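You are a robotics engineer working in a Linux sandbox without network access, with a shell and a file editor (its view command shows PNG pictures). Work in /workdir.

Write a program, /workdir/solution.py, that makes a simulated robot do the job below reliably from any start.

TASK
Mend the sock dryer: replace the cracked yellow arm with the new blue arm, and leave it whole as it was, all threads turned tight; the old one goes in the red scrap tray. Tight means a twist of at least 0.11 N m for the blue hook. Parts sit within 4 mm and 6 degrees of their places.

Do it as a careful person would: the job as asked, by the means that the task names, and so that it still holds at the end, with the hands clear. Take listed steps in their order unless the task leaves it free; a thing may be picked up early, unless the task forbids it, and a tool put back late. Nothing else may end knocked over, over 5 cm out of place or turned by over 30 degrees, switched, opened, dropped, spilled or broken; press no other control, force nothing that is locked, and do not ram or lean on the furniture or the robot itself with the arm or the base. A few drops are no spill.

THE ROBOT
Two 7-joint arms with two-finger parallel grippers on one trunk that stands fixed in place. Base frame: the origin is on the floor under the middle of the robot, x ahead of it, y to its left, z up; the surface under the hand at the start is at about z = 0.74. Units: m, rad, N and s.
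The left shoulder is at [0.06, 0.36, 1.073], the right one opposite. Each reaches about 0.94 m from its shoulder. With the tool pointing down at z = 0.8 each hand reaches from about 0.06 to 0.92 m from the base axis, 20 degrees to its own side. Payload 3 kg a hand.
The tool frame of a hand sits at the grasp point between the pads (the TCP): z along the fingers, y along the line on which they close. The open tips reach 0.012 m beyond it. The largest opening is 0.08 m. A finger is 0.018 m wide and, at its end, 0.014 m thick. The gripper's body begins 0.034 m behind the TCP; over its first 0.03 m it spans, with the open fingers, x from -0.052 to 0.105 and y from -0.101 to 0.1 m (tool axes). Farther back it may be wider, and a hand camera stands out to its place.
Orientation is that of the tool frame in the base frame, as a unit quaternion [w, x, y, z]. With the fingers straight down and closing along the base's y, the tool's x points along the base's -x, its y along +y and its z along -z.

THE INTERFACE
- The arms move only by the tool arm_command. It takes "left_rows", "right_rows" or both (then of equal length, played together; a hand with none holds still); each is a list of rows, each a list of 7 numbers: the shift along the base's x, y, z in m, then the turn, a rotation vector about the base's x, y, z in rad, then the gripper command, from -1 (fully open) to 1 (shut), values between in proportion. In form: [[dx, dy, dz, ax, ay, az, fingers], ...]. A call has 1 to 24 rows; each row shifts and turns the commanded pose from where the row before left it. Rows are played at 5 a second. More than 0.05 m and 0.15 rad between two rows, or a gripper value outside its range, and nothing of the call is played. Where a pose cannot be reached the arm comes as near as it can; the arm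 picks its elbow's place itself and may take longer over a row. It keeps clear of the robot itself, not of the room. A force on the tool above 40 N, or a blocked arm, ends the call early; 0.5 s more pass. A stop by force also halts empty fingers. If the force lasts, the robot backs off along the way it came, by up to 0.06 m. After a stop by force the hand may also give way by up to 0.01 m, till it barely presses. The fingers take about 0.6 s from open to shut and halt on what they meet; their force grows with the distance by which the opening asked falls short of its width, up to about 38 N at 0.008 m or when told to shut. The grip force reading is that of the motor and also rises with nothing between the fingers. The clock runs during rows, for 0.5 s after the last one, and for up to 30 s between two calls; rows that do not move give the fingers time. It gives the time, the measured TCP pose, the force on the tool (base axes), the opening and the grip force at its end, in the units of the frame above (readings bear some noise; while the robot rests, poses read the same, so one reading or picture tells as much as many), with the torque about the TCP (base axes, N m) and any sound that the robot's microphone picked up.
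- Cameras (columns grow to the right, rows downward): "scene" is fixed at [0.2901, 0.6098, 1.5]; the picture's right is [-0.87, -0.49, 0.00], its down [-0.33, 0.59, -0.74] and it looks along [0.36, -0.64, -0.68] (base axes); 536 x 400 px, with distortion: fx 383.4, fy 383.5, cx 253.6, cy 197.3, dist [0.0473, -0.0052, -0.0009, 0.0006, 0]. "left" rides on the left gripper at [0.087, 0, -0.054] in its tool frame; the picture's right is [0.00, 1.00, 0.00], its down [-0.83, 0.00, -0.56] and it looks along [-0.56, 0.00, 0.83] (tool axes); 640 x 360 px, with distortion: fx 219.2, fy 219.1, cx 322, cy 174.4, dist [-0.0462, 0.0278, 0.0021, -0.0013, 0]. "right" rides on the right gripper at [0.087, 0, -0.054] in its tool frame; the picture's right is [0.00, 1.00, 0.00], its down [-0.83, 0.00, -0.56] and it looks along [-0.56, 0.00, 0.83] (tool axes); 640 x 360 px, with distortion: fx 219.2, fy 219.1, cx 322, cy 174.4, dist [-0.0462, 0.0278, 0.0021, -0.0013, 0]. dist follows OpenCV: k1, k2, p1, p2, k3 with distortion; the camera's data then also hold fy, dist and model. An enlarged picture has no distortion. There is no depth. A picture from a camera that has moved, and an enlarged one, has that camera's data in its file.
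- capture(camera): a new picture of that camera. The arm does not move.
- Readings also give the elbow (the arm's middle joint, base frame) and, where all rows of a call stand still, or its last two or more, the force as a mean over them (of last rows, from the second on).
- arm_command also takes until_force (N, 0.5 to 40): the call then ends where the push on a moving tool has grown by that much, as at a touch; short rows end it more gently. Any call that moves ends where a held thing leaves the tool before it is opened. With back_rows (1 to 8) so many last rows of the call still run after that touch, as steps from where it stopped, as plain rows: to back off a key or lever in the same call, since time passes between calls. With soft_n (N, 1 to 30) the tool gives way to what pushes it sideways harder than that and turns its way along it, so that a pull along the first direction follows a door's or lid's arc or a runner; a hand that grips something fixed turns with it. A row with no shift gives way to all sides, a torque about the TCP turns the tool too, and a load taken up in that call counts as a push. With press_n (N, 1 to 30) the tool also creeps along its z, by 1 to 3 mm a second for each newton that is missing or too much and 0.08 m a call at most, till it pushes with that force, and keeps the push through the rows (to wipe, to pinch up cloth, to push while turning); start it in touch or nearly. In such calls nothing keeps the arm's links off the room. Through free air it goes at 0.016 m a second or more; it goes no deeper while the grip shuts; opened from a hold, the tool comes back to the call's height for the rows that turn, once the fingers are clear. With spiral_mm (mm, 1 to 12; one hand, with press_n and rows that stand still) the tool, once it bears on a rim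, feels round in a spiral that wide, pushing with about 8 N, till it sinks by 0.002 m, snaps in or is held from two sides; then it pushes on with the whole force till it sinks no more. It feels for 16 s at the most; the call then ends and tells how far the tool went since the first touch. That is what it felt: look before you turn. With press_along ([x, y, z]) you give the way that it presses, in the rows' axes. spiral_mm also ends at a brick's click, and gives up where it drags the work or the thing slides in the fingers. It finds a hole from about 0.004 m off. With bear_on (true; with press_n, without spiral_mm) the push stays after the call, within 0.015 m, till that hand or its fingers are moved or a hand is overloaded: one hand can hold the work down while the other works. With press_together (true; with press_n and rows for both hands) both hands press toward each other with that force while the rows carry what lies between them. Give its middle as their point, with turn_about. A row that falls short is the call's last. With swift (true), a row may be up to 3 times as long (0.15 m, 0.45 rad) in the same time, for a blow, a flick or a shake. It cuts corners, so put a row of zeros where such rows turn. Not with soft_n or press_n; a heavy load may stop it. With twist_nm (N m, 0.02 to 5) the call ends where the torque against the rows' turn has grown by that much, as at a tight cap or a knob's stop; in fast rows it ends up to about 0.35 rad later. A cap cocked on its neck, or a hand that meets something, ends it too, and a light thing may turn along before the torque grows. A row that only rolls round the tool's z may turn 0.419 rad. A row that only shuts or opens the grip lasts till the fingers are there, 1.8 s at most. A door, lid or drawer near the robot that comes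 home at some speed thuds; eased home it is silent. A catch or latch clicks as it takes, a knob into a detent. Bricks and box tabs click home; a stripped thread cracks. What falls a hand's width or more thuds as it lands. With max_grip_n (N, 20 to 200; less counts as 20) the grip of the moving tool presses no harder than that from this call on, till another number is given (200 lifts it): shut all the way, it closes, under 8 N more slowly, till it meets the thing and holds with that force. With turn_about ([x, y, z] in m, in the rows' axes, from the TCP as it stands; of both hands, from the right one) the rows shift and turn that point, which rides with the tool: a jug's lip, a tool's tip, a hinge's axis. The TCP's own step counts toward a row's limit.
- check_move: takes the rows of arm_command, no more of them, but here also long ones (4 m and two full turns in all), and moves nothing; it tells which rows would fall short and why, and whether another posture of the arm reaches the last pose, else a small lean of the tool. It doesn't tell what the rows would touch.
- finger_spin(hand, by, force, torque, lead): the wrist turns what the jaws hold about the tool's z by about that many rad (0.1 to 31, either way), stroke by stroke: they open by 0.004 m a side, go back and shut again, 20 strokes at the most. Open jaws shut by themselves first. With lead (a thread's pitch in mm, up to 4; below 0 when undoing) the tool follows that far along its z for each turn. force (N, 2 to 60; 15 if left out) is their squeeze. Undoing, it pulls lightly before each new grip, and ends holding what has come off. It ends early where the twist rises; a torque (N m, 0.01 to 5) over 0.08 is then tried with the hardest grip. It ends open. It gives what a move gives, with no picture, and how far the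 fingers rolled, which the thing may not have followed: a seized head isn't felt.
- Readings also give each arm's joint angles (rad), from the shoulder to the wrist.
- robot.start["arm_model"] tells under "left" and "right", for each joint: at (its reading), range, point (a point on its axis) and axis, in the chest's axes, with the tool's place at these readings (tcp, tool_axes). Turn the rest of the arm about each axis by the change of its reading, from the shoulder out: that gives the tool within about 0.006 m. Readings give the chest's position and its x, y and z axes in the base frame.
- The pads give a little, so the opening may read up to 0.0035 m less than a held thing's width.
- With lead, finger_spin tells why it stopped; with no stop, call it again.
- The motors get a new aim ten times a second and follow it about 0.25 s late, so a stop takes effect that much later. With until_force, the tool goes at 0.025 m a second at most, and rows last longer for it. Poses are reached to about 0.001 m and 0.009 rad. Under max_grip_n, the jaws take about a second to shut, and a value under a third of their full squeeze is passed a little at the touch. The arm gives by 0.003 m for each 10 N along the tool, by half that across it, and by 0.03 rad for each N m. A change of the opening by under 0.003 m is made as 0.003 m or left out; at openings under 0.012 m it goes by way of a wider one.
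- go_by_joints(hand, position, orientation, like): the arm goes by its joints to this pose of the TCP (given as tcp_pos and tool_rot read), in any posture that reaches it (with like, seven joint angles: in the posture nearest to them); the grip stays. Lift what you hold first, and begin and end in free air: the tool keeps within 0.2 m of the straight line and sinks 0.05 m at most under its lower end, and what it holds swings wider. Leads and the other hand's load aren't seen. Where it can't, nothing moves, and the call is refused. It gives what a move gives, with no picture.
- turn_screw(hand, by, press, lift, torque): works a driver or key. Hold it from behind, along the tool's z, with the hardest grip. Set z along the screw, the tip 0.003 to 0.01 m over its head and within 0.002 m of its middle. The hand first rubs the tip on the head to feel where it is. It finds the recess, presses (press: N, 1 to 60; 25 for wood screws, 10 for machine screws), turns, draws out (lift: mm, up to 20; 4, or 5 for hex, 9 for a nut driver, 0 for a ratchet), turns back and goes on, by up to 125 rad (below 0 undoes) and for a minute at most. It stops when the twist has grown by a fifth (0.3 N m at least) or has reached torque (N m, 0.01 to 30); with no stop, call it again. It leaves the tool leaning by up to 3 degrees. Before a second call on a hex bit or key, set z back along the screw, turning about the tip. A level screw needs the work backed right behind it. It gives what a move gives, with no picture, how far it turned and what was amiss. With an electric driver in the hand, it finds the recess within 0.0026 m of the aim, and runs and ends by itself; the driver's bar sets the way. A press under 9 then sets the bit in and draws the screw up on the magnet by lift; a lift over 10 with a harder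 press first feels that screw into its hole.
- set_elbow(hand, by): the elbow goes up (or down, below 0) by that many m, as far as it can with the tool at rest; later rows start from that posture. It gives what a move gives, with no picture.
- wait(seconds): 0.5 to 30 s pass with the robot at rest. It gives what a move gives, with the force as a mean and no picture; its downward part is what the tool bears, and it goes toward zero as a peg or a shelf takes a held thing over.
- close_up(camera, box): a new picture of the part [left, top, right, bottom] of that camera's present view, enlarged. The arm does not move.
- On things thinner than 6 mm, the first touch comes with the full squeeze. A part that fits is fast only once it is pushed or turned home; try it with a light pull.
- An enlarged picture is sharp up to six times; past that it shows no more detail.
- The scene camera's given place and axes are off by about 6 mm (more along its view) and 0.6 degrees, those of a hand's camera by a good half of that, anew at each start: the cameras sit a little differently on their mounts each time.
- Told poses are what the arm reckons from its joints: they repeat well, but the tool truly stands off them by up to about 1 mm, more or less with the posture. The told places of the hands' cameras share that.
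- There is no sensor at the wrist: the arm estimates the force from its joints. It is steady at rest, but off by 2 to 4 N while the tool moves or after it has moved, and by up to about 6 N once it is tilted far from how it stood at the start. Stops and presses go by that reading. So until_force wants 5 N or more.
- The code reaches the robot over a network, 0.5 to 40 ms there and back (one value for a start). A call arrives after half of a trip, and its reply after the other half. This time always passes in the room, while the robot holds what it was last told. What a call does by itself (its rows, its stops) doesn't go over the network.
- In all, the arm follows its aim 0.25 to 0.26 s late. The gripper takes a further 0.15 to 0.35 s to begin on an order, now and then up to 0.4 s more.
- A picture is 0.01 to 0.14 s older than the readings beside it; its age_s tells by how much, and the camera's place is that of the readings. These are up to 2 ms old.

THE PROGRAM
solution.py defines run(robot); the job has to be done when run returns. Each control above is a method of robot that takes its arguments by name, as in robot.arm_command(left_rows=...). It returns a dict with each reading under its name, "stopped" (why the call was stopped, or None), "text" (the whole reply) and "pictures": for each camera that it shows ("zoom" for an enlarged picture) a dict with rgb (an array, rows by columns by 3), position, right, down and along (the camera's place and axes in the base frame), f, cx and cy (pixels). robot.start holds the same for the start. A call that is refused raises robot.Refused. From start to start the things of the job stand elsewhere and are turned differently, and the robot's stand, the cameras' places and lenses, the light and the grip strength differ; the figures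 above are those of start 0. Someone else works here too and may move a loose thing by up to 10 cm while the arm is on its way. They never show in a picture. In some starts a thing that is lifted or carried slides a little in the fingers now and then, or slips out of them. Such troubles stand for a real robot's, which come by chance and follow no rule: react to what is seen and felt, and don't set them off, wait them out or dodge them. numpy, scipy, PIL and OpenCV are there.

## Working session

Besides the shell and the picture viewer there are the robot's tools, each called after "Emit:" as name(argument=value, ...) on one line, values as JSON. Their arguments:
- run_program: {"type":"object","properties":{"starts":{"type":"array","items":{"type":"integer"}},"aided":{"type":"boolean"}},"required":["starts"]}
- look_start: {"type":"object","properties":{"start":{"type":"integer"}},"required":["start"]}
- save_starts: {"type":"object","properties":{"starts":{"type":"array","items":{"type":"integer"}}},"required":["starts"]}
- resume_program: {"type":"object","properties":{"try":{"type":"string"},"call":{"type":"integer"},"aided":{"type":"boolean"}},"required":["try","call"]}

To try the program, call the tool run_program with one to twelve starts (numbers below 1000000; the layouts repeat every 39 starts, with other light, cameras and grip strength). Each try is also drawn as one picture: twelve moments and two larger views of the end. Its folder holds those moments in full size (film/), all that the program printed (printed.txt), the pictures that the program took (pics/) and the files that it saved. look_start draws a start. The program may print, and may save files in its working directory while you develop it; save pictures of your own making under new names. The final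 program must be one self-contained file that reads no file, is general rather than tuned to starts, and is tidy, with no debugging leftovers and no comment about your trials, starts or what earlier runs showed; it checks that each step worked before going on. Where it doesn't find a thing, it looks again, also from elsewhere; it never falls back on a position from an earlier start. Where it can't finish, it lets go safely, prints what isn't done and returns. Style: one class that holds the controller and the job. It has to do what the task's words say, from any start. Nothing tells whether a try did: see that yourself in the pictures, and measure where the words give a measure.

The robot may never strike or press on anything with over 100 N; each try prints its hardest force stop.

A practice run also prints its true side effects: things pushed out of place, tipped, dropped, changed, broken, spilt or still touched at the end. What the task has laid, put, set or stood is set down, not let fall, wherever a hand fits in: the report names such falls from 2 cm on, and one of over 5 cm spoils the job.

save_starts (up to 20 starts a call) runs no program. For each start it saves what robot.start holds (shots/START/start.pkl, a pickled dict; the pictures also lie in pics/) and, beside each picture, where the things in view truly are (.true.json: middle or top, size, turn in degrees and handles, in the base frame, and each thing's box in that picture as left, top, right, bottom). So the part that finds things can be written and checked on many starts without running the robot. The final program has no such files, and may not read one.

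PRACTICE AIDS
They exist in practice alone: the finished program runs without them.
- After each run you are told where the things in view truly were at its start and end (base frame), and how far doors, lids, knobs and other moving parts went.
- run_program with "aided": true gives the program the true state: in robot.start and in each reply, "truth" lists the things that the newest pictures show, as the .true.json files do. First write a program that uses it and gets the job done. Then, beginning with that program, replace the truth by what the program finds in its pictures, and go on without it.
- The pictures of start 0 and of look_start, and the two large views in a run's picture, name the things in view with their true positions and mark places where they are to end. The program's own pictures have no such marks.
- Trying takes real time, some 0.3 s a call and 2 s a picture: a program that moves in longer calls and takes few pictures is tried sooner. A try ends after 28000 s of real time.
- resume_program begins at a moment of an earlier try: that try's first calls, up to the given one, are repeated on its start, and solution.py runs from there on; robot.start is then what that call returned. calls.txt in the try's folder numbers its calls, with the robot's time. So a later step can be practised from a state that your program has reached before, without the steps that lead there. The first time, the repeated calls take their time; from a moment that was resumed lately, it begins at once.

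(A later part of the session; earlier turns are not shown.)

Emit:
run_program(starts=[140,141,142,143,144,145,146,147,148,149,150,151])

```text
start 140: the program ran to its end; ended at 618 s after 384 calls; force stops 0; side effects: none; picture: runs/072_start140/film.png
truly, at the start (base frame, m): blue arm middle [0.73, -0.245, 0.785], turned -90.0 degrees; blue arm middle [0.812, -0.197, 0.785], turned -30.0 degrees; blue arm middle [0.812, -0.103, 0.785], turned 30.0 degrees; blue arm middle [0.73, -0.056, 0.785], turned 90.0 degrees; blue arm middle [0.723, -0.48, 0.797], turned 0.0 degrees; blue arm middle [0.648, -0.197, 0.785], turned -150.0 degrees; hub lid middle [0.73, -0.15, 0.83], turned -90.0 degrees; blue hook middle [0.73, -0.15, 0.882], turned -90.0 degrees; cracked yellow arm middle [0.648, -0.103, 0.785], turned 150.0 degrees; scrap tray top [0.73, 0.19, 0.744], turned -90.0 degrees; red scrap tray middle [0.73, 0.19, 0.755], turned -90.0 degrees
truly, at the end (base frame, m): blue arm middle [0.73, -0.245, 0.785], turned -90.0 degrees; blue arm middle [0.812, -0.197, 0.785], turned -30.0 degrees; blue arm middle [0.812, -0.103, 0.785], turned 30.0 degrees; blue arm middle [0.73, -0.056, 0.785], turned 90.0 degrees; blue arm middle [0.648, -0.103, 0.785], turned 150.0 degrees; blue arm middle [0.648, -0.198, 0.785], turned -150.0 degrees; hub lid middle [0.73, -0.15, 0.83], turned -84.0 degrees; blue hook middle [0.73, -0.15, 0.882], turned -88.0 degrees; cracked yellow arm middle [0.724, 0.157, 0.749], turned 178.0 degrees; scrap tray top [0.73, 0.19, 0.744], turned -90.0 degrees
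Trouble: the lid did not go into its seat.
The hook bore a twist of 0.34 N m.
The hook faces 2 degrees off its old heading.
The dryer is mended and the old arm is in the tray.

start 141: the program ran to its end; ended at 566 s after 363 calls; force stops 0; side effects: none; picture: runs/072_start141/film.png
truly, at the start (base frame, m): blue arm middle [0.68, -0.145, 0.785], turned -90.0 degrees; blue arm middle [0.762, -0.097, 0.785], turned -30.0 degrees; blue arm middle [0.762, -0.003, 0.785], turned 30.0 degrees; blue arm middle [0.68, 0.044, 0.785], turned 90.0 degrees; blue arm middle [0.673, -0.38, 0.797], turned 0.0 degrees; blue arm middle [0.598, -0.097, 0.785], turned -150.0 degrees; hub lid middle [0.68, -0.05, 0.83], turned -90.0 degrees; blue hook middle [0.68, -0.05, 0.882], turned -90.0 degrees; cracked yellow arm middle [0.598, -0.003, 0.785], turned 150.0 degrees; scrap tray top [0.68, 0.29, 0.744], turned -90.0 degrees
truly, at the end (base frame, m): blue arm middle [0.68, -0.145, 0.785], turned -90.0 degrees; blue arm middle [0.762, -0.097, 0.785], turned -30.0 degrees; blue arm middle [0.762, -0.003, 0.785], turned 30.0 degrees; blue arm middle [0.68, 0.044, 0.785], turned 90.0 degrees; blue arm middle [0.598, -0.002, 0.785], turned 150.0 degrees; blue arm middle [0.598, -0.097, 0.785], turned -150.0 degrees; hub lid middle [0.68, -0.05, 0.83], turned -90.0 degrees; blue hook middle [0.68, -0.05, 0.882], turned -93.0 degrees; cracked yellow arm middle [0.673, 0.255, 0.749], turned 177.0 degrees; scrap tray top [0.68, 0.29, 0.744], turned -90.0 degrees
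The hook bore a twist of 0.43 N m.
The hook faces 2 degrees off its old heading.
The dryer is mended and the old arm is in the tray.

start 142: the program ran to its end; ended at 583 s after 373 calls; force stops 0; side effects: none; picture: runs/072_start142/film.png
truly, at the start (base frame, m): blue arm middle [0.68, -0.145, 0.785], turned -90.0 degrees; blue arm middle [0.762, -0.097, 0.785], turned -30.0 degrees; blue arm middle [0.762, -0.003, 0.785], turned 30.0 degrees; blue arm middle [0.68, 0.045, 0.785], turned 90.0 degrees; blue arm middle [0.673, -0.38, 0.797], turned 0.0 degrees; blue arm middle [0.598, -0.097, 0.785], turned -150.0 degrees; hub lid middle [0.68, -0.05, 0.83], turned -90.0 degrees; blue hook middle [0.68, -0.05, 0.882], turned -90.0 degrees; cracked yellow arm middle [0.598, -0.003, 0.785], turned 150.0 degrees; scrap tray top [0.68, 0.29, 0.744], turned -90.0 degrees; red scrap tray middle [0.68, 0.29, 0.755], turned -90.0 degrees
truly, at the end (base frame, m): blue arm middle [0.68, -0.145, 0.785], turned -90.0 degrees; blue arm middle [0.762, -0.097, 0.785], turned -30.0 degrees; blue arm middle [0.762, -0.003, 0.785], turned 30.0 degrees; blue arm middle [0.68, 0.045, 0.785], turned 90.0 degrees; blue arm middle [0.598, -0.003, 0.785], turned 150.0 degrees; blue arm middle [0.598, -0.097, 0.785], turned -150.0 degrees; hub lid middle [0.681, -0.05, 0.83], turned -91.0 degrees; blue hook middle [0.68, -0.05, 0.882], turned -91.0 degrees; cracked yellow arm middle [0.674, 0.259, 0.749], turned 179.0 degrees; scrap tray top [0.68, 0.29, 0.744], turned -90.0 degrees
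The hook bore a twist of 0.45 N m.
The hook faces 1 degrees off its old heading.
The dryer is mended and the old arm is in the tray.

start 143: the program ran to its end; ended at 563 s after 355 calls; force stops 0; side effects: none; picture: runs/072_start143/film.png
truly, at the start (base frame, m): blue arm middle [0.68, -0.145, 0.785], turned -90.0 degrees; blue arm middle [0.762, -0.097, 0.785], turned -30.0 degrees; blue arm middle [0.762, -0.003, 0.785], turned 30.0 degrees; blue arm middle [0.68, 0.044, 0.785], turned 90.0 degrees; blue arm middle [0.673, -0.38, 0.797], turned 0.0 degrees; blue arm middle [0.598, -0.097, 0.785], turned -150.0 degrees; hub lid middle [0.68, -0.05, 0.83], turned -90.0 degrees; blue hook middle [0.68, -0.05, 0.882], turned -90.0 degrees; cracked yellow arm middle [0.598, -0.003, 0.785], turned 150.0 degrees; scrap tray top [0.68, 0.29, 0.744], turned -90.0 degrees; red scrap tray middle [0.68, 0.29, 0.755], turned -90.0 degrees
truly, at the end (base frame, m): blue arm middle [0.68, -0.145, 0.785], turned -90.0 degrees; blue arm middle [0.762, -0.097, 0.785], turned -30.0 degrees; blue arm middle [0.762, -0.003, 0.785], turned 30.0 degrees; blue arm middle [0.68, 0.044, 0.785], turned 90.0 degrees; blue arm middle [0.598, -0.002, 0.785], turned 150.0 degrees; blue arm middle [0.598, -0.097, 0.785], turned -150.0 degrees; hub lid middle [0.681, -0.051, 0.83], turned -96.0 degrees; blue hook middle [0.68, -0.05, 0.882], turned -90.0 degrees; cracked yellow arm middle [0.674, 0.257, 0.749], turned 176.0 degrees; scrap tray top [0.68, 0.29, 0.744], turned -90.0 degrees
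Trouble: the lid slipped out of the right hand.
The hook bore a twist of 0.56 N m.
The hook faces 0 degrees off its old heading.
The dryer is mended and the old arm is in the tray.

start 144: the program ran to its end; ended at 576 s after 347 calls; force stops 0; side effects: none; picture: runs/072_start144/film.png
truly, at the start (base frame, m): blue arm middle [0.68, -0.245, 0.785], turned -90.0 degrees; blue arm middle [0.762, -0.197, 0.785], turned -30.0 degrees; blue arm middle [0.762, -0.103, 0.785], turned 30.0 degrees; blue arm middle [0.68, -0.055, 0.785], turned 90.0 degrees; blue arm middle [0.673, -0.48, 0.797], turned 0.0 degrees; blue arm middle [0.598, -0.197, 0.785], turned -150.0 degrees; hub lid middle [0.68, -0.15, 0.83], turned -90.0 degrees; blue hook middle [0.68, -0.15, 0.882], turned -90.0 degrees; cracked yellow arm middle [0.598, -0.103, 0.785], turned 150.0 degrees; scrap tray top [0.68, 0.19, 0.744], turned -90.0 degrees; red scrap tray middle [0.68, 0.19, 0.755], turned -90.0 degrees
truly, at the end (base frame, m): blue arm middle [0.68, -0.245, 0.785], turned -90.0 degrees; blue arm middle [0.762, -0.197, 0.785], turned -30.0 degrees; blue arm middle [0.762, -0.103, 0.785], turned 30.0 degrees; blue arm middle [0.68, -0.055, 0.785], turned 90.0 degrees; blue arm middle [0.598, -0.102, 0.785], turned 150.0 degrees; blue arm middle [0.598, -0.197, 0.785], turned -150.0 degrees; hub lid middle [0.68, -0.151, 0.83], turned -89.0 degrees; blue hook middle [0.68, -0.15, 0.882], turned -90.0 degrees; cracked yellow arm middle [0.678, 0.16, 0.749], turned 177.0 degrees; scrap tray top [0.68, 0.19, 0.744], turned -90.0 degrees
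The hook bore a twist of 0.39 N m.
The hook faces 0 degrees off its old heading.
The dryer is mended and the old arm is in the tray.

start 145: the program ran to its end; ended at 646 s after 425 calls; force stops 0; side effects: none; picture: runs/072_start145/film.png
truly, at the start (base frame, m): blue arm middle [0.68, -0.045, 0.785], turned -90.0 degrees; blue arm middle [0.762, 0.003, 0.785], turned -30.0 degrees; blue arm middle [0.762, 0.097, 0.785], turned 30.0 degrees; blue arm middle [0.68, 0.144, 0.785], turned 90.0 degrees; blue arm middle [0.673, -0.28, 0.797], turned 0.0 degrees; blue arm middle [0.598, 0.003, 0.785], turned -150.0 degrees; hub lid middle [0.68, 0.05, 0.83], turned -90.0 degrees; blue hook middle [0.68, 0.05, 0.882], turned -90.0 degrees; cracked yellow arm middle [0.598, 0.097, 0.785], turned 150.0 degrees; scrap tray top [0.68, 0.39, 0.744], turned -90.0 degrees; red scrap tray middle [0.68, 0.39, 0.755], turned -90.0 degrees
truly, at the end (base frame, m): blue arm middle [0.68, -0.045, 0.785], turned -90.0 degrees; blue arm middle [0.762, 0.003, 0.785], turned -30.0 degrees; blue arm middle [0.762, 0.097, 0.785], turned 30.0 degrees; blue arm middle [0.68, 0.144, 0.785], turned 90.0 degrees; blue arm middle [0.598, 0.097, 0.785], turned 150.0 degrees; blue arm middle [0.598, 0.003, 0.785], turned -150.0 degrees; hub lid middle [0.68, 0.049, 0.83], turned -88.0 degrees; blue hook middle [0.68, 0.05, 0.882], turned -93.0 degrees; cracked yellow arm middle [0.673, 0.355, 0.749], turned 178.0 degrees; scrap tray top [0.68, 0.39, 0.744], turned -90.0 degrees
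Trouble: the hook slipped out of the left hand.
The hook bore a twist of 0.47 N m.
The hook faces 3 degrees off its old heading.
The dryer is mended and the old arm is in the tray.

start 146: the program ran to its end; ended at 637 s after 394 calls; force stops 0; side effects: none; picture: runs/072_start146/film.png
truly, at the start (base frame, m): blue arm middle [0.68, -0.145, 0.785], turned -90.0 degrees; blue arm middle [0.762, -0.097, 0.785], turned -30.0 degrees; blue arm middle [0.762, -0.003, 0.785], turned 30.0 degrees; blue arm middle [0.68, 0.045, 0.785], turned 90.0 degrees; blue arm middle [0.673, -0.38, 0.797], turned 0.0 degrees; blue arm middle [0.598, -0.097, 0.785], turned -150.0 degrees; hub lid middle [0.68, -0.05, 0.83], turned -90.0 degrees; blue hook middle [0.68, -0.05, 0.882], turned -90.0 degrees; cracked yellow arm middle [0.598, -0.003, 0.785], turned 150.0 degrees; scrap tray top [0.68, 0.29, 0.744], turned -90.0 degrees; red scrap tray middle [0.68, 0.29, 0.755], turned -90.0 degrees
truly, at the end (base frame, m): blue arm middle [0.68, -0.145, 0.785], turned -90.0 degrees; blue arm middle [0.762, -0.097, 0.785], turned -30.0 degrees; blue arm middle [0.762, -0.003, 0.785], turned 30.0 degrees; blue arm middle [0.68, 0.045, 0.785], turned 90.0 degrees; blue arm middle [0.598, -0.002, 0.785], turned 150.0 degrees; blue arm middle [0.598, -0.097, 0.785], turned -150.0 degrees; hub lid middle [0.681, -0.05, 0.83], turned -90.0 degrees; blue hook middle [0.68, -0.05, 0.882], turned -90.0 degrees; cracked yellow arm middle [0.673, 0.255, 0.749], turned 177.0 degrees; scrap tray top [0.68, 0.29, 0.744], turned -90.0 degrees
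Trouble: the old arm slipped out of the left hand.
The hook bore a twist of 0.41 N m.
The hook faces 0 degrees off its old heading.
The dryer is mended and the old arm is in the tray.

start 147: the program ran to its end; ended at 584 s after 371 calls; force stops 0; side effects: none; picture: runs/072_start147/film.png
truly, at the start (base frame, m): blue arm middle [0.68, -0.145, 0.785], turned -90.0 degrees; blue arm middle [0.762, -0.097, 0.785], turned -30.0 degrees; blue arm middle [0.762, -0.003, 0.785], turned 30.0 degrees; blue arm middle [0.68, 0.044, 0.785], turned 90.0 degrees; blue arm middle [0.673, -0.38, 0.797], turned 0.0 degrees; blue arm middle [0.598, -0.097, 0.785], turned -150.0 degrees; hub lid middle [0.68, -0.05, 0.83], turned -90.0 degrees; blue hook middle [0.68, -0.05, 0.882], turned -90.0 degrees; cracked yellow arm middle [0.598, -0.003, 0.785], turned 150.0 degrees; scrap tray top [0.68, 0.29, 0.744], turned -90.0 degrees
truly, at the end (base frame, m): blue arm middle [0.68, -0.145, 0.785], turned -90.0 degrees; blue arm middle [0.762, -0.097, 0.785], turned -30.0 degrees; blue arm middle [0.762, -0.003, 0.785], turned 30.0 degrees; blue arm middle [0.68, 0.044, 0.785], turned 90.0 degrees; blue arm middle [0.598, -0.003, 0.785], turned 150.0 degrees; blue arm middle [0.598, -0.098, 0.785], turned -150.0 degrees; hub lid middle [0.68, -0.05, 0.83], turned -91.0 degrees; blue hook middle [0.68, -0.05, 0.882], turned -88.0 degrees; cracked yellow arm middle [0.672, 0.256, 0.749], turned 179.0 degrees; scrap tray top [0.68, 0.29, 0.744], turned -90.0 degrees
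The hook bore a twist of 0.30 N m.
The hook faces 2 degrees off its old heading.
The dryer is mended and the old arm is in the tray.

start 148: the program ran to its end; ended at 627 s after 413 calls; force stops 2, the hardest at 40 N; side effects: none; picture: runs/072_start148/film.png
truly, at the start (base frame, m): blue arm middle [0.68, -0.045, 0.785], turned -90.0 degrees; blue arm middle [0.762, 0.003, 0.785], turned -30.0 degrees; blue arm middle [0.762, 0.097, 0.785], turned 30.0 degrees; blue arm middle [0.68, 0.144, 0.785], turned 90.0 degrees; blue arm middle [0.673, -0.28, 0.797], turned 0.0 degrees; blue arm middle [0.598, 0.003, 0.785], turned -150.0 degrees; hub lid middle [0.68, 0.05, 0.83], turned -90.0 degrees; blue hook middle [0.68, 0.05, 0.882], turned -90.0 degrees; cracked yellow arm middle [0.598, 0.097, 0.785], turned 150.0 degrees; scrap tray top [0.68, 0.39, 0.744], turned -90.0 degrees
truly, at the end (base frame, m): blue arm middle [0.68, -0.045, 0.785], turned -90.0 degrees; blue arm middle [0.762, 0.003, 0.785], turned -30.0 degrees; blue arm middle [0.762, 0.097, 0.785], turned 30.0 degrees; blue arm middle [0.68, 0.144, 0.785], turned 90.0 degrees; blue arm middle [0.598, 0.097, 0.785], turned 150.0 degrees; blue arm middle [0.598, 0.003, 0.785], turned -150.0 degrees; hub lid middle [0.681, 0.049, 0.83], turned -90.0 degrees; blue hook middle [0.68, 0.05, 0.882], turned 92.0 degrees; cracked yellow arm middle [0.674, 0.355, 0.749], turned 177.0 degrees; scrap tray top [0.68, 0.39, 0.744], turned -90.0 degrees
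Trouble: the lid is not where it was.
The hook bore a twist of 0.25 N m.
The hook faces 178 degrees off its old heading.
The dryer is mended and the old arm is in the tray.

start 149: the program ran to its end; ended at 581 s after 363 calls; force stops 0; side effects: none; picture: runs/072_start149/film.png
truly, at the start (base frame, m): blue arm middle [0.68, -0.145, 0.785], turned -90.0 degrees; blue arm middle [0.762, -0.097, 0.785], turned -30.0 degrees; blue arm middle [0.762, -0.003, 0.785], turned 30.0 degrees; blue arm middle [0.68, 0.045, 0.785], turned 90.0 degrees; blue arm middle [0.673, -0.38, 0.797], turned 0.0 degrees; blue arm middle [0.598, -0.097, 0.785], turned -150.0 degrees; hub lid middle [0.68, -0.05, 0.83], turned -90.0 degrees; blue hook middle [0.68, -0.05, 0.882], turned -90.0 degrees; cracked yellow arm middle [0.598, -0.003, 0.785], turned 150.0 degrees; scrap tray top [0.68, 0.29, 0.744], turned -90.0 degrees; red scrap tray middle [0.68, 0.29, 0.755], turned -90.0 degrees
truly, at the end (base frame, m): blue arm middle [0.68, -0.145, 0.785], turned -90.0 degrees; blue arm middle [0.762, -0.097, 0.785], turned -30.0 degrees; blue arm middle [0.762, -0.003, 0.785], turned 30.0 degrees; blue arm middle [0.68, 0.045, 0.785], turned 90.0 degrees; blue arm middle [0.598, -0.002, 0.785], turned 150.0 degrees; blue arm middle [0.598, -0.097, 0.785], turned -150.0 degrees; hub lid middle [0.681, -0.05, 0.83], turned -91.0 degrees; blue hook middle [0.68, -0.05, 0.882], turned -93.0 degrees; cracked yellow arm middle [0.675, 0.26, 0.749], turned 179.0 degrees; scrap tray top [0.68, 0.29, 0.744], turned -90.0 degrees
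The hook bore a twist of 0.56 N m.
The hook faces 3 degrees off its old heading.
The dryer is mended and the old arm is in the tray.

start 150: the program ran to its end; ended at 564 s after 346 calls; force stops 0; side effects: none; picture: runs/072_start150/film.png
truly, at the start (base frame, m): blue arm middle [0.68, -0.095, 0.785], turned -90.0 degrees; blue arm middle [0.762, -0.047, 0.785], turned -30.0 degrees; blue arm middle [0.762, 0.047, 0.785], turned 30.0 degrees; blue arm middle [0.68, 0.094, 0.785], turned 90.0 degrees; blue arm middle [0.673, -0.33, 0.797], turned 0.0 degrees; blue arm middle [0.598, -0.047, 0.785], turned -150.0 degrees; hub lid middle [0.68, 0.0, 0.83], turned -90.0 degrees; blue hook middle [0.68, 0.0, 0.882], turned -90.0 degrees; cracked yellow arm middle [0.598, 0.047, 0.785], turned 150.0 degrees; scrap tray top [0.68, 0.34, 0.744], turned -90.0 degrees
truly, at the end (base frame, m): blue arm middle [0.68, -0.095, 0.785], turned -90.0 degrees; blue arm middle [0.762, -0.047, 0.785], turned -30.0 degrees; blue arm middle [0.762, 0.047, 0.785], turned 30.0 degrees; blue arm middle [0.68, 0.094, 0.785], turned 90.0 degrees; blue arm middle [0.598, 0.047, 0.785], turned 150.0 degrees; blue arm middle [0.598, -0.048, 0.785], turned -150.0 degrees; hub lid middle [0.68, -0.001, 0.83], turned -92.0 degrees; blue hook middle [0.68, 0.0, 0.882], turned -89.0 degrees; cracked yellow arm middle [0.67, 0.306, 0.749], turned 178.0 degrees; scrap tray top [0.68, 0.34, 0.744], turned -90.0 degrees
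The hook bore a twist of 0.44 N m.
The hook faces 1 degrees off its old heading.
The dryer is mended and the old arm is in the tray.

start 151: the program ran to its end; ended at 572 s after 367 calls; force stops 0; side effects: none; picture: runs/072_start151/film.png
truly, at the start (base frame, m): blue arm middle [0.78, -0.195, 0.785], turned -90.0 degrees; blue arm middle [0.862, -0.147, 0.785], turned -30.0 degrees; blue arm middle [0.862, -0.053, 0.785], turned 30.0 degrees; blue arm middle [0.78, -0.006, 0.785], turned 90.0 degrees; blue arm middle [0.773, -0.43, 0.797], turned 0.0 degrees; blue arm middle [0.698, -0.147, 0.785], turned -150.0 degrees; hub lid middle [0.78, -0.1, 0.83], turned -90.0 degrees; blue hook middle [0.78, -0.1, 0.882], turned -90.0 degrees; cracked yellow arm middle [0.698, -0.053, 0.785], turned 150.0 degrees; scrap tray top [0.78, 0.24, 0.744], turned -90.0 degrees; red scrap tray middle [0.78, 0.24, 0.755], turned -90.0 degrees
truly, at the end (base frame, m): blue arm middle [0.78, -0.195, 0.785], turned -90.0 degrees; blue arm middle [0.862, -0.147, 0.785], turned -30.0 degrees; blue arm middle [0.862, -0.053, 0.785], turned 30.0 degrees; blue arm middle [0.78, -0.006, 0.785], turned 90.0 degrees; blue arm middle [0.698, -0.053, 0.785], turned 150.0 degrees; blue arm middle [0.698, -0.148, 0.785], turned -150.0 degrees; hub lid middle [0.781, -0.1, 0.83], turned -89.0 degrees; blue hook middle [0.78, -0.1, 0.882], turned -88.0 degrees; cracked yellow arm middle [0.776, 0.206, 0.749], turned 177.0 degrees; scrap tray top [0.78, 0.239, 0.744], turned -90.0 degrees
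The hook bore a twist of 0.41 N m.
The hook faces 2 degrees off its old heading.
The dryer is mended and the old arm is in the tray.
```

```bash
cd /workdir && ls runs | tail -15 && cat runs/072_start148/printed.txt && ls runs/072_start148 runs/072_start148/pics | head -150 && wc -l src/main.py && cmp src/main.py solution.py
```

```text
071_start128
071_start129
071_start130
072_start140
072_start141
072_start142
072_start143
072_start144
072_start145
072_start146
072_start147
072_start148
072_start149
072_start150
072_start151
Trouble: the lid is not where it was.
The hook bore a twist of 0.25 N m.
The hook faces 178 degrees off its old heading.
The dryer is mended and the old arm is in the tray.
runs/072_start148:
calls.txt
film
film.png
pics
printed.txt
solution.py

runs/072_start148/pics:
000_left.json
000_left.png
000_right.json
000_right.png
000_scene.json
000_scene.png
005_right.json
005_right.png
006_zoom.json
006_zoom.png
009_right.json
009_right.png
011_zoom.json
011_zoom.png
014_right.json
014_right.png
015_zoom.json
015_zoom.png
020_left.json
020_left.png
021_zoom.json
021_zoom.png
025_left.json
025_left.png
026_zoom.json
026_zoom.png
030_left.json
030_left.png
031_zoom.json
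031_zoom.png
033_left.json
033_left.png
037_zoom.json
037_zoom.png
134_zoom.json
134_zoom.png
135_zoom.json
135_zoom.png
136_left.json
136_left.png
137_zoom.json
137_zoom.png
138_left.json
138_left.png
148_left.json
148_left.png
150_left.json
150_left.png
168_zoom.json
168_zoom.png
169_left.json
169_left.png
179_left.json
179_left.png
181_left.json
181_left.png
183_left.json
183_left.png
188_zoom.json
188_zoom.png
198_zoom.json
198_zoom.png
199_left.json
199_left.png
210_left.json
210_left.png
212_left.json
212_left.png
214_left.json
214_left.png
218_right.json
218_right.png
222_zoom.json
222_zoom.png
237_zoom.json
237_zoom.png
239_zoom.json
239_zoom.png
244_zoom.json
244_zoom.png
245_zoom.json
245_zoom.png
248_zoom.json
248_zoom.png
250_zoom.json
250_zoom.png
254_zoom.json
254_zoom.png
265_left.json
265_left.png
266_zoom.json
266_zoom.png
269_left.json
269_left.png
273_zoom.json
273_zoom.png
276_left.json
276_left.png
280_zoom.json
280_zoom.png
291_zoom.json
291_zoom.png
293_zoom.json
293_zoom.png
305_left.json
305_left.png
306_zoom.json
306_zoom.png
308_left.json
308_left.png
313_zoom.json
313_zoom.png
328_zoom.json
328_zoom.png
329_right.json
329_right.png
330_zoom.json
330_zoom.png
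332_zoom.json
332_zoom.png
457_left.json
457_left.png
458_zoom.json
458_zoom.png
1901 src/main.py
```

```bash
cd /workdir; cat final.sh dev.sh res.sh tm.sh
```

```text
#!/bin/bash
cp src/main.py solution.py
#!/bin/bash
# usage: dev.sh [DRAW] [extra.py]
{ cat src/main.py; echo; echo "DRAW=${1:-0}"; cat dev.py; [ -n "$2" ] && cat $2; } > solution.py
python3 -c "import ast;ast.parse(open('solution.py').read())"
#!/bin/bash
# res.sh DRAW run call [extra.py] : resume build from runs/RUN/state_CALL.pkl
python - "$2" "$3" > /tmp/res_extra.py <<'PY'
import sys,pickle,base64,zlib,numpy as np
s=pickle.load(open(f'runs/{sys.argv[1]}/state_{sys.argv[2]}.pkl','rb'))
for p in s['_start']['pictures'].values(): p['rgb']=np.full_like(p['rgb'],100)
print('import base64,zlib\n_S=pickle.loads(zlib.decompress(base64.b64decode(%r)))'%base64.b64encode(zlib.compress(pickle.dumps(s))))
print('''
def run(robot):
    now = robot.start; spy = _Spy(robot); spy.start = _S.pop('_start'); _N[0] = %s
    j = _J[0] = DryerRepair(spy); j._first = _S.pop('_step'); j.__dict__.update(_S); j.now = now
    DryerRepair.survey = DryerRepair.calibrate = lambda *a: None
    try: j.run()
    except Exception as e:
        L(traceback.format_exc()); print('CRASH', repr(e))
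'''%sys.argv[2])
PY
[ -n "$4" ] && cat $4 >> /tmp/res_extra.py
./dev.sh $1 /tmp/res_extra.py
#!/bin/bash
# tm.sh RUN FROM TO : compact call durations
python - <<PY
t0=0; out=[]
for l in open('runs/$1/calls.txt'):
    n,t,_,name=l.split()[:4]; t=float(t)
    d=t-t0; t0=t
    if $2<=int(n)<=$3: out.append(('#%s:'%n if int(n)%10==0 else '')+({'arm_command':'%.1f'%d,'go_by_joints':'J','capture':'c','close_up':'z'}[name]))
print(' '.join(out))
PY
```

```bash
cd /workdir && sed -n 1,330p src/main.py
```

```text
"""Mend the sock dryer: swap the cracked yellow arm for the new blue one.

The hook is unscrewed, the hub lid lifted off, the old arm laid in the scrap tray, the new
arm let into its slot, and lid and hook are put back and tightened.  All parts are found by
fitting the outlines of simple solid models to the hand cameras' pictures.
Poses are 4 x 4 matrices; lengths are in m, angles in rad.
"""
import cv2
import numpy as np
from numpy.linalg import inv, norm
from scipy import ndimage
from scipy.spatial import ConvexHull, cKDTree
from scipy.spatial.transform import Rotation


def frame(shift=(0, 0, 0), turn=(0, 0, 0)):
    """Pose from a shift and a rotation vector or matrix."""
    turn = np.asarray(turn, float)
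    pose = np.eye(4)
    pose[:3, :3] = turn if turn.ndim == 2 else cv2.Rodrigues(turn)[0]
    pose[:3, 3] = shift
    return pose


def apply(pose, points):
    return np.asarray(points, float) @ pose[:3, :3].T + pose[:3, 3]


def rotvec(pose):
    return Rotation.from_matrix(pose[:3, :3]).as_rotvec()


def heading(pose):
    """The part of a pose's rotation that is a turn about the vertical."""
    _, _, z, w = Rotation.from_matrix(pose[:3, :3]).as_quat()
    return wrap(2 * np.arctan2(z, w))


def tilt(pose):
    return np.arccos(np.clip(pose[2, 2], -1, 1))


def wrap(angle, period=2 * np.pi):
    return (angle + period / 2) % period - period / 2


def raised(pose, by):
    return frame((0, 0, by)) @ pose


def withdrawn(tool, by):
    return tool @ frame((0, 0, -by))


def middle_of(pieces):
    corners = np.vstack(pieces)
    return (corners.min(0) + corners.max(0)) / 2


def lattice(*spans, step=0.01):
    """Points that fill a box."""
    axes = [np.linspace(a, b, int(np.ceil(abs(b - a) / step)) + 1) for a, b in spans]
    return np.stack(np.meshgrid(*axes, indexing="ij"), -1).reshape(-1, len(spans))


def filling(pieces):
    """Points that fill convex pieces evenly."""
    corners = np.vstack(pieces)
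    points = lattice(*zip(corners.min(0), corners.max(0)), step=0.002)
    inside = [(np.c_[points, np.ones(len(points))] @ ConvexHull(piece).equations.T).max(1) < 0.001 for piece in pieces]
    return points[np.any(inside, axis=0)]


def box(xs, ys, zs, bevel=0.0):
    """Corner points of a box, with rounded edges if a bevel is given."""
    cuts = [(0, 1, 1), (1, 0, 1), (1, 1, 0), (.3, .3, 1), (.3, 1, .3), (1, .3, .3)]
    cuts = bevel * np.array(cuts if bevel else cuts[:1])
    return np.vstack([np.array([x, y, z]) + cuts * (i, j, k)
                      for i, x in zip((1, -1), sorted(xs))
                      for j, y in zip((1, -1), sorted(ys))
                      for k, z in zip((1, -1), sorted(zs))])


def lathe(profile, sides=36):
    """Corner points of a solid of revolution about z; profile holds (radius, z) pairs."""
    a = np.arange(sides) * 2 * np.pi / sides
    return np.vstack([np.c_[r * np.cos(a), r * np.sin(a), np.full(sides, z)] for r, z in profile])


def wire(path, radius):
    """Convex pieces of a round wire along a path in the x-z plane."""
    path = np.array(path)
    ways = np.gradient(path, axis=0)
    ways /= norm(ways, axis=1)[:, None]
    c, s = radius * np.cos(np.arange(12) * np.pi / 6), radius * np.sin(np.arange(12) * np.pi / 6)
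    rings = [np.c_[x - c * dz, s, z + c * dx] for (x, z), (dx, dz) in zip(path, ways)]
    return [np.vstack(rings[i:i + 2]) for i in range(len(rings) - 1)]


class DryerRepair:
    """Robot control, vision and the job."""

    SIDE = {"left": 1, "right": -1}
    DOWN = np.diag([-1.0, 1.0, -1.0, 1.0])
    REACH = 0.795                    # from the shoulder, with the fingers pointing down
    CLEARANCE = 0.025                # between a carried thing and what it passes over
    PLAY = 0.022                     # the fingers come to a thing opened this much wider than it is
    # The gripper without its fingers, in the tool's frame: slab, box on its back, camera, wrist.
    BODY = np.vstack([lattice((-0.03, 0.03), (-0.104, 0.104), (-0.1, -0.03)),
                      lattice((-0.054, -0.04), (-0.05, 0.05), (-0.1, -0.036)),
                      lattice((0.04, 0.108), (-0.022, 0.022), (-0.08, -0.04)),
                      lattice((-0.055, 0.055), (-0.08, 0.08), (-0.14, -0.11))])
    TABLE_COLOUR = np.array([136.0, 120.0, 91.0])
    CELL, CELLS = 0.005, 321         # maps of the table are centred on the dryer

    # The dryer's frame: middle of the hub's top, x along the slot to be mended.
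    HUB_HEIGHT, STAR_RADIUS, SLOT_START, ARM_SAG = 0.081, 0.173, 0.016, 0.025
    HUB = lathe([(0.039, -0.05), (0.039, 0.0)], 16)
    STUD = lathe([(0.004, 0.0), (0.004, 0.033)], 8)
    PITCH = 0.00125
    # An arm's frame: top of the bar's inner end, x along the bar.
    BAR = box((0, 0.157), (-0.005, 0.005), (-0.0118, 0), 0.0014)
    TENON = box((0, 0.012), (-0.0048, 0.0048), (-0.038, -0.01), 0.001)
    PEGS = [np.vstack([box((x - half, x + half), (-0.005, 0.005), (z, z)) for half, z in ends])
            for x in (0.0795, 0.144)
            for ends in (((0.0098, -0.021), (0.0048, -0.046)), ((0.0048, -0.046), (0.0035, -0.069)))]
    TENON_DEPTH = 0.026              # below the slot's floor
    RACK_HEIGHT = 0.092
    RACK = [box((-0.01, 0.024), (-0.014, 0.014), (-0.092, -0.013)),
            box((0.104, 0.116), (-0.01, 0.01), (-0.092, -0.013)),
            box((-0.012, 0.125), (-0.015, 0.015), (-0.092, -0.085))]
    # Lid, hook and tray have their frames in the middle of their undersides.
    LID_HEIGHT = 0.018
    LID = [lathe([(0.04, 0), (0.04, 0.005)]), lathe([(0.016, 0.005), (0.016, 0.018)], 16)]
    HOOK = [lathe([(0.015, 0), (0.015, 0.016), (0.0127, 0.0195), (0.006, 0.0223)], 12)] + wire(
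        [(0, 0.02), (0, 0.032)] + [(0.021 * np.cos(a), 0.0593 + 0.021 * np.sin(a))
                                   for a in np.radians(np.linspace(-128, -385, 15))], 0.0039)
    TUB = np.vstack([box((-0.102, 0.102), (-0.063, 0.063), (0, 0.004)),
                     box((-0.1115, 0.1115), (-0.067, 0.067), (0.025, 0.028)),
                     box((-0.1055, 0.1055), (-0.073, 0.073), (0.025, 0.028))])
    TRAY = [TUB[:8], TUB[TUB[:, 0] > 0], TUB[TUB[:, 0] < 0], TUB[TUB[:, 1] > 0], TUB[TUB[:, 1] < 0]]
    TRAY_FLOOR = 0.004

    # name: (colour, pieces of that colour, other pieces)
    THINGS = {"hook": ("blue", HOOK, []),
              "lid": ("grey", LID, []),
              "old arm": ("yellow", [BAR, TENON] + PEGS, []),
              "new arm": ("blue", [BAR, TENON], PEGS),
              "tray": ("red", TRAY, [])}
    # Parts that can serve as a rake: (lowest point, its radius, angles by which the part may lean)
    RAKES = {"hook": ((0, 0, 0), 0.015, (0, -0.35, 0.35)), "old arm": ((0.144, 0, -0.069), 0.005, (0,))}

    def __init__(self, robot):
        self.robot = robot
        self.now = robot.start
        self.table = 0.74
        self.jaws = dict.fromkeys(self.SIDE, -1.0)
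        self.chest = frame(robot.start["chest position"], np.transpose(robot.start["chest axes"]))
        self.shoulder, self.roll_range, self.told_mount, self.mount, self.gain = {}, {}, {}, {}, {}
        for hand in self.SIDE:
            model = robot.start["arm_model"][hand]
            self.shoulder[hand] = apply(self.chest, model["point"][0])
            self.roll_range[hand] = np.sort(self.SIDE[hand] * np.array(model["range"][-1]))
            picture = robot.start["pictures"][hand]
            self.told_mount[hand] = inv(self.tool(hand)) @ self.told_camera(picture)
            self.mount[hand] = self.told_mount[hand]
            self.gain[hand] = self.white_balance(picture)
        self.dryer = {}              # hand: the dryer's pose as that hand sees it
        self.pose = {}               # name: last known pose of a thing that is not in a hand
        self.held = {}               # hand: (name, pose of the thing in the tool's frame)
        self.width = {}              # hand: its opening when it took what it holds
        self.lost = set()            # names of things that have fallen and not been seen since
        self.rack = None
        self.map_corner = None
        self.bare = np.zeros((self.CELLS,) * 2)    # votes for each cell's being bare table
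        self.hook_seat = None        # the tight hook's pose in the dryer's frame
        self.thread = 0.0            # how far the hook had to be turned to come off
        self.undone = 0.0            # how far it now is from tight
        self.tight = True
        self.rakings = 0

    # ------------------------------------------------------------------ moving

    def tool(self, hand):
        w, x, y, z = self.now[hand + "_tool_rot"]
        return frame(self.now[hand + "_tcp_pos"], Rotation.from_quat([x, y, z, w]).as_matrix())

    def opening(self, hand):
        return self.now[hand + "_opening"]

    def pointing_down(self, place, yaw):
        """Tool pose with the fingers down and the camera looking along yaw."""
        return frame(place, (0, 0, yaw)) @ self.DOWN

    def azimuth(self, hand, place):
        dx, dy = place[:2] - self.shoulder[hand][:2]
        return np.arctan2(dy, dx)

    def stretch(self, hand, pose):
        """How far out the wrist is at this tool pose."""
        return norm(apply(pose, (0, 0, -0.1))[:2] - self.shoulder[hand][:2])

    def roll(self, hand, pose):
        """How far the wrist is turned from the middle of its range at this tool pose."""
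        middle = self.azimuth(hand, pose[:3, 3]) + self.roll_range[hand].mean()
        return wrap(heading(pose @ self.DOWN) - middle)

    def posture(self, hand, pose):
        """Joint angles for this tool pose, well inside their ranges and with elbow and wrist bent; or None."""
        model, side = self.robot.start["arm_model"][hand], self.SIDE[hand]
        if not 0.2 < self.stretch(hand, pose) < self.REACH + 0.04 or side * pose[1, 3] < -0.28:
            return None
        points, axes, limits = (np.array(model[key]) for key in ("point", "axis", "range"))
        goal, end = inv(self.chest) @ pose, frame(model["tcp"], np.transpose(model["tool_axes"]))
        angles = np.array([-side * self.azimuth(hand, pose[:3, 3]), 0.4, 0, 1.8, 0, 1.0,
                           side * (self.roll(hand, pose) + self.roll_range[hand].mean())])
        for _ in range(20):
            link, joints = np.eye(4), []
            for point, axis, turn in zip(points, axes, angles - model["at"]):
                joints.append((apply(link, point), link[:3, :3] @ axis))
                link = link @ frame(point, axis * turn) @ frame(-point)
            tool = link @ end
            miss = np.r_[goal[:3, 3] - tool[:3, 3], 0.2 * rotvec(goal @ inv(tool))]
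            if norm(miss) < 0.001:
                angles[6] = limits[6].mean() + wrap(angles[6] - limits[6].mean())
                inside = (angles > limits[:, 0] + 0.15) & (angles < limits[:, 1] - 0.15)
                return angles if inside.all() and angles[3] > 0.6 and angles[5] > 0.6 * abs(angles[4]) else None
            hinges, ways = np.swapaxes(joints, 0, 1)
            slopes = np.c_[np.cross(ways, tool[:3, 3] - hinges), 0.2 * ways]
            slopes[2] = 0
            angles += np.clip(slopes @ np.linalg.solve(slopes.T @ slopes + 1e-4 * np.eye(6), miss), -0.5, 0.5)
        return None

    def can_reach(self, hand, *poses):
        return all(self.posture(hand, pose) is not None for pose in poses)

    def play(self, hand, steps, **options):
        """Play rows of (shift, turn) with the present grip; returns why they stopped, if they did."""
        rows = [[*map(float, step), self.jaws[hand]] for step in steps]
        for first in range(0, len(rows), 24):
            self.now = self.robot.arm_command(**{hand + "_rows": rows[first:first + 24]}, **options)
            if self.now["stopped"]:
                break
        return self.now["stopped"]

    def follow(self, hand, poses, **options):
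        poses = [self.tool(hand)] + list(poses)
        return self.play(hand, [np.r_[b[:3, 3] - a[:3, 3], rotvec(b @ inv(a))]
                                for a, b in zip(poses, poses[1:])], **options)

    def line(self, hand, start, goal, step):
        """Poses on a straight line that turn the wrist the way its range allows."""
        ends = [pose @ self.DOWN for pose in (start, goal)]
        yaws = [heading(end) for end in ends]
        leans = [rotvec(frame(turn=(0, 0, -yaw)) @ end) for yaw, end in zip(yaws, ends)]
        turn = wrap(yaws[1] - yaws[0])
        if abs(turn) > 0.3:
            turn += 2 * np.pi * round((self.roll(hand, goal) - self.roll(hand, start) - turn) / (2 * np.pi))
        shift = goal[:3, 3] - start[:3, 3]
        rows = max(norm(shift) / step, (abs(turn) + norm(leans[1] - leans[0])) / 0.13)
        pace = np.ones(max(1, int(np.ceil(rows))))
        if rows > 2:
            pace = np.r_[0.5, pace, 0.5]
        return [frame(start[:3, 3] + t * shift, (0, 0, yaws[0] + t * turn))
                @ frame(turn=leans[0] + t * (leans[1] - leans[0])) @ self.DOWN
                for t in np.cumsum(pace) / pace.sum()]

    def go(self, hand, goal, step=0.04, **options):
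        return self.follow(hand, self.line(hand, self.tool(hand), goal, step), **options)

    def move(self, hand, goal, step=0.04, tolerance=0.006):
        """Move through free air; anything that stops the arm is a fault."""
        for _ in range(3):
            self.go(hand, goal, step)
            self.check_move(hand)
            if norm(self.tool(hand)[:3, 3] - goal[:3, 3]) < tolerance:
                return
        raise RuntimeError(f"the {hand} hand cannot reach {goal[:3, 3].round(3)}")

    def settle(self, hand, goal, point=(0, 0, 0)):
        """Move, then correct until the given point of the tool is right to a fraction of a mm."""
        self.move(hand, goal)
        for _ in range(5):
            tool = self.tool(hand)
            turn = rotvec(goal @ inv(tool))
            miss = apply(goal, point) - apply(tool, point)
            if norm(miss) < 0.0004 and norm(turn) < 0.01:
                break
            self.play(hand, [0.6 * np.r_[goal[:3, 3] - tool[:3, 3], turn] if norm(turn) >= 0.01
                             else 0.6 * np.r_[miss, 0, 0, 0]])

    def swing(self, hand, goal):
        """Cross over by the joints, so that the arm's posture cannot drift; False if that cannot be done."""
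        posture = self.posture(hand, goal)
        if posture is None:
            return False
        x, y, z, w = Rotation.from_matrix(goal[:3, :3]).as_quat().tolist()
        try:
            self.now = self.robot.go_by_joints(hand=hand, position=goal[:3, 3].tolist(),
                                               orientation=[w, x, y, z], like=posture.tolist())
        except self.robot.Refused:
            return False
        self.check_move(hand)
        return True

    def above(self, hand, pose, height):
        """The pose brought up to this height over the table, and drawn in if it is then out of reach."""
        pose = raised(pose, max(0.0, self.table + height - pose[2, 3]))
        inward = frame(turn=(0, 0, self.azimuth(hand, pose[:3, 3])))[:3, 0] * -0.012
        choices = (frame(k * inward) @ pose for k in range(6))
        return next((choice for choice in choices if self.can_reach(hand, choice)), pose)

    def travel(self, hand, goal):
        """Rise to a height that clears everything, cross over and come down to the goal."""
        if hand in self.held:
            return self.carry(hand, goal)
        start = self.tool(hand)
        way, turn = norm(goal[:2, 3] - start[:2, 3]), norm(rotvec(goal @ inv(start)))
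        far = (way > 0.15 or turn > 1.5 or abs(self.roll(hand, goal) - self.roll(hand, start)) > 1.5
               or abs(self.now[hand + "_joint angles"][2]) > 0.7)
        height = 0.25 if far else 0.21
        if way > 0.01 or turn > 0.1:
            if start[2, 3] < self.table + height - 0.005:
                self.move(hand, self.above(hand, start, height), tolerance=0.03)
            over = self.above(hand, goal, height)
            if not (far and self.swing(hand, over)):
                self.move(hand, over, tolerance=0.03)
        if norm(self.tool(hand) - goal) > 0.02 or norm(self.tool(hand)[:3, 3] - goal[:3, 3]) > 0.003:
            self.move(hand, goal)
```

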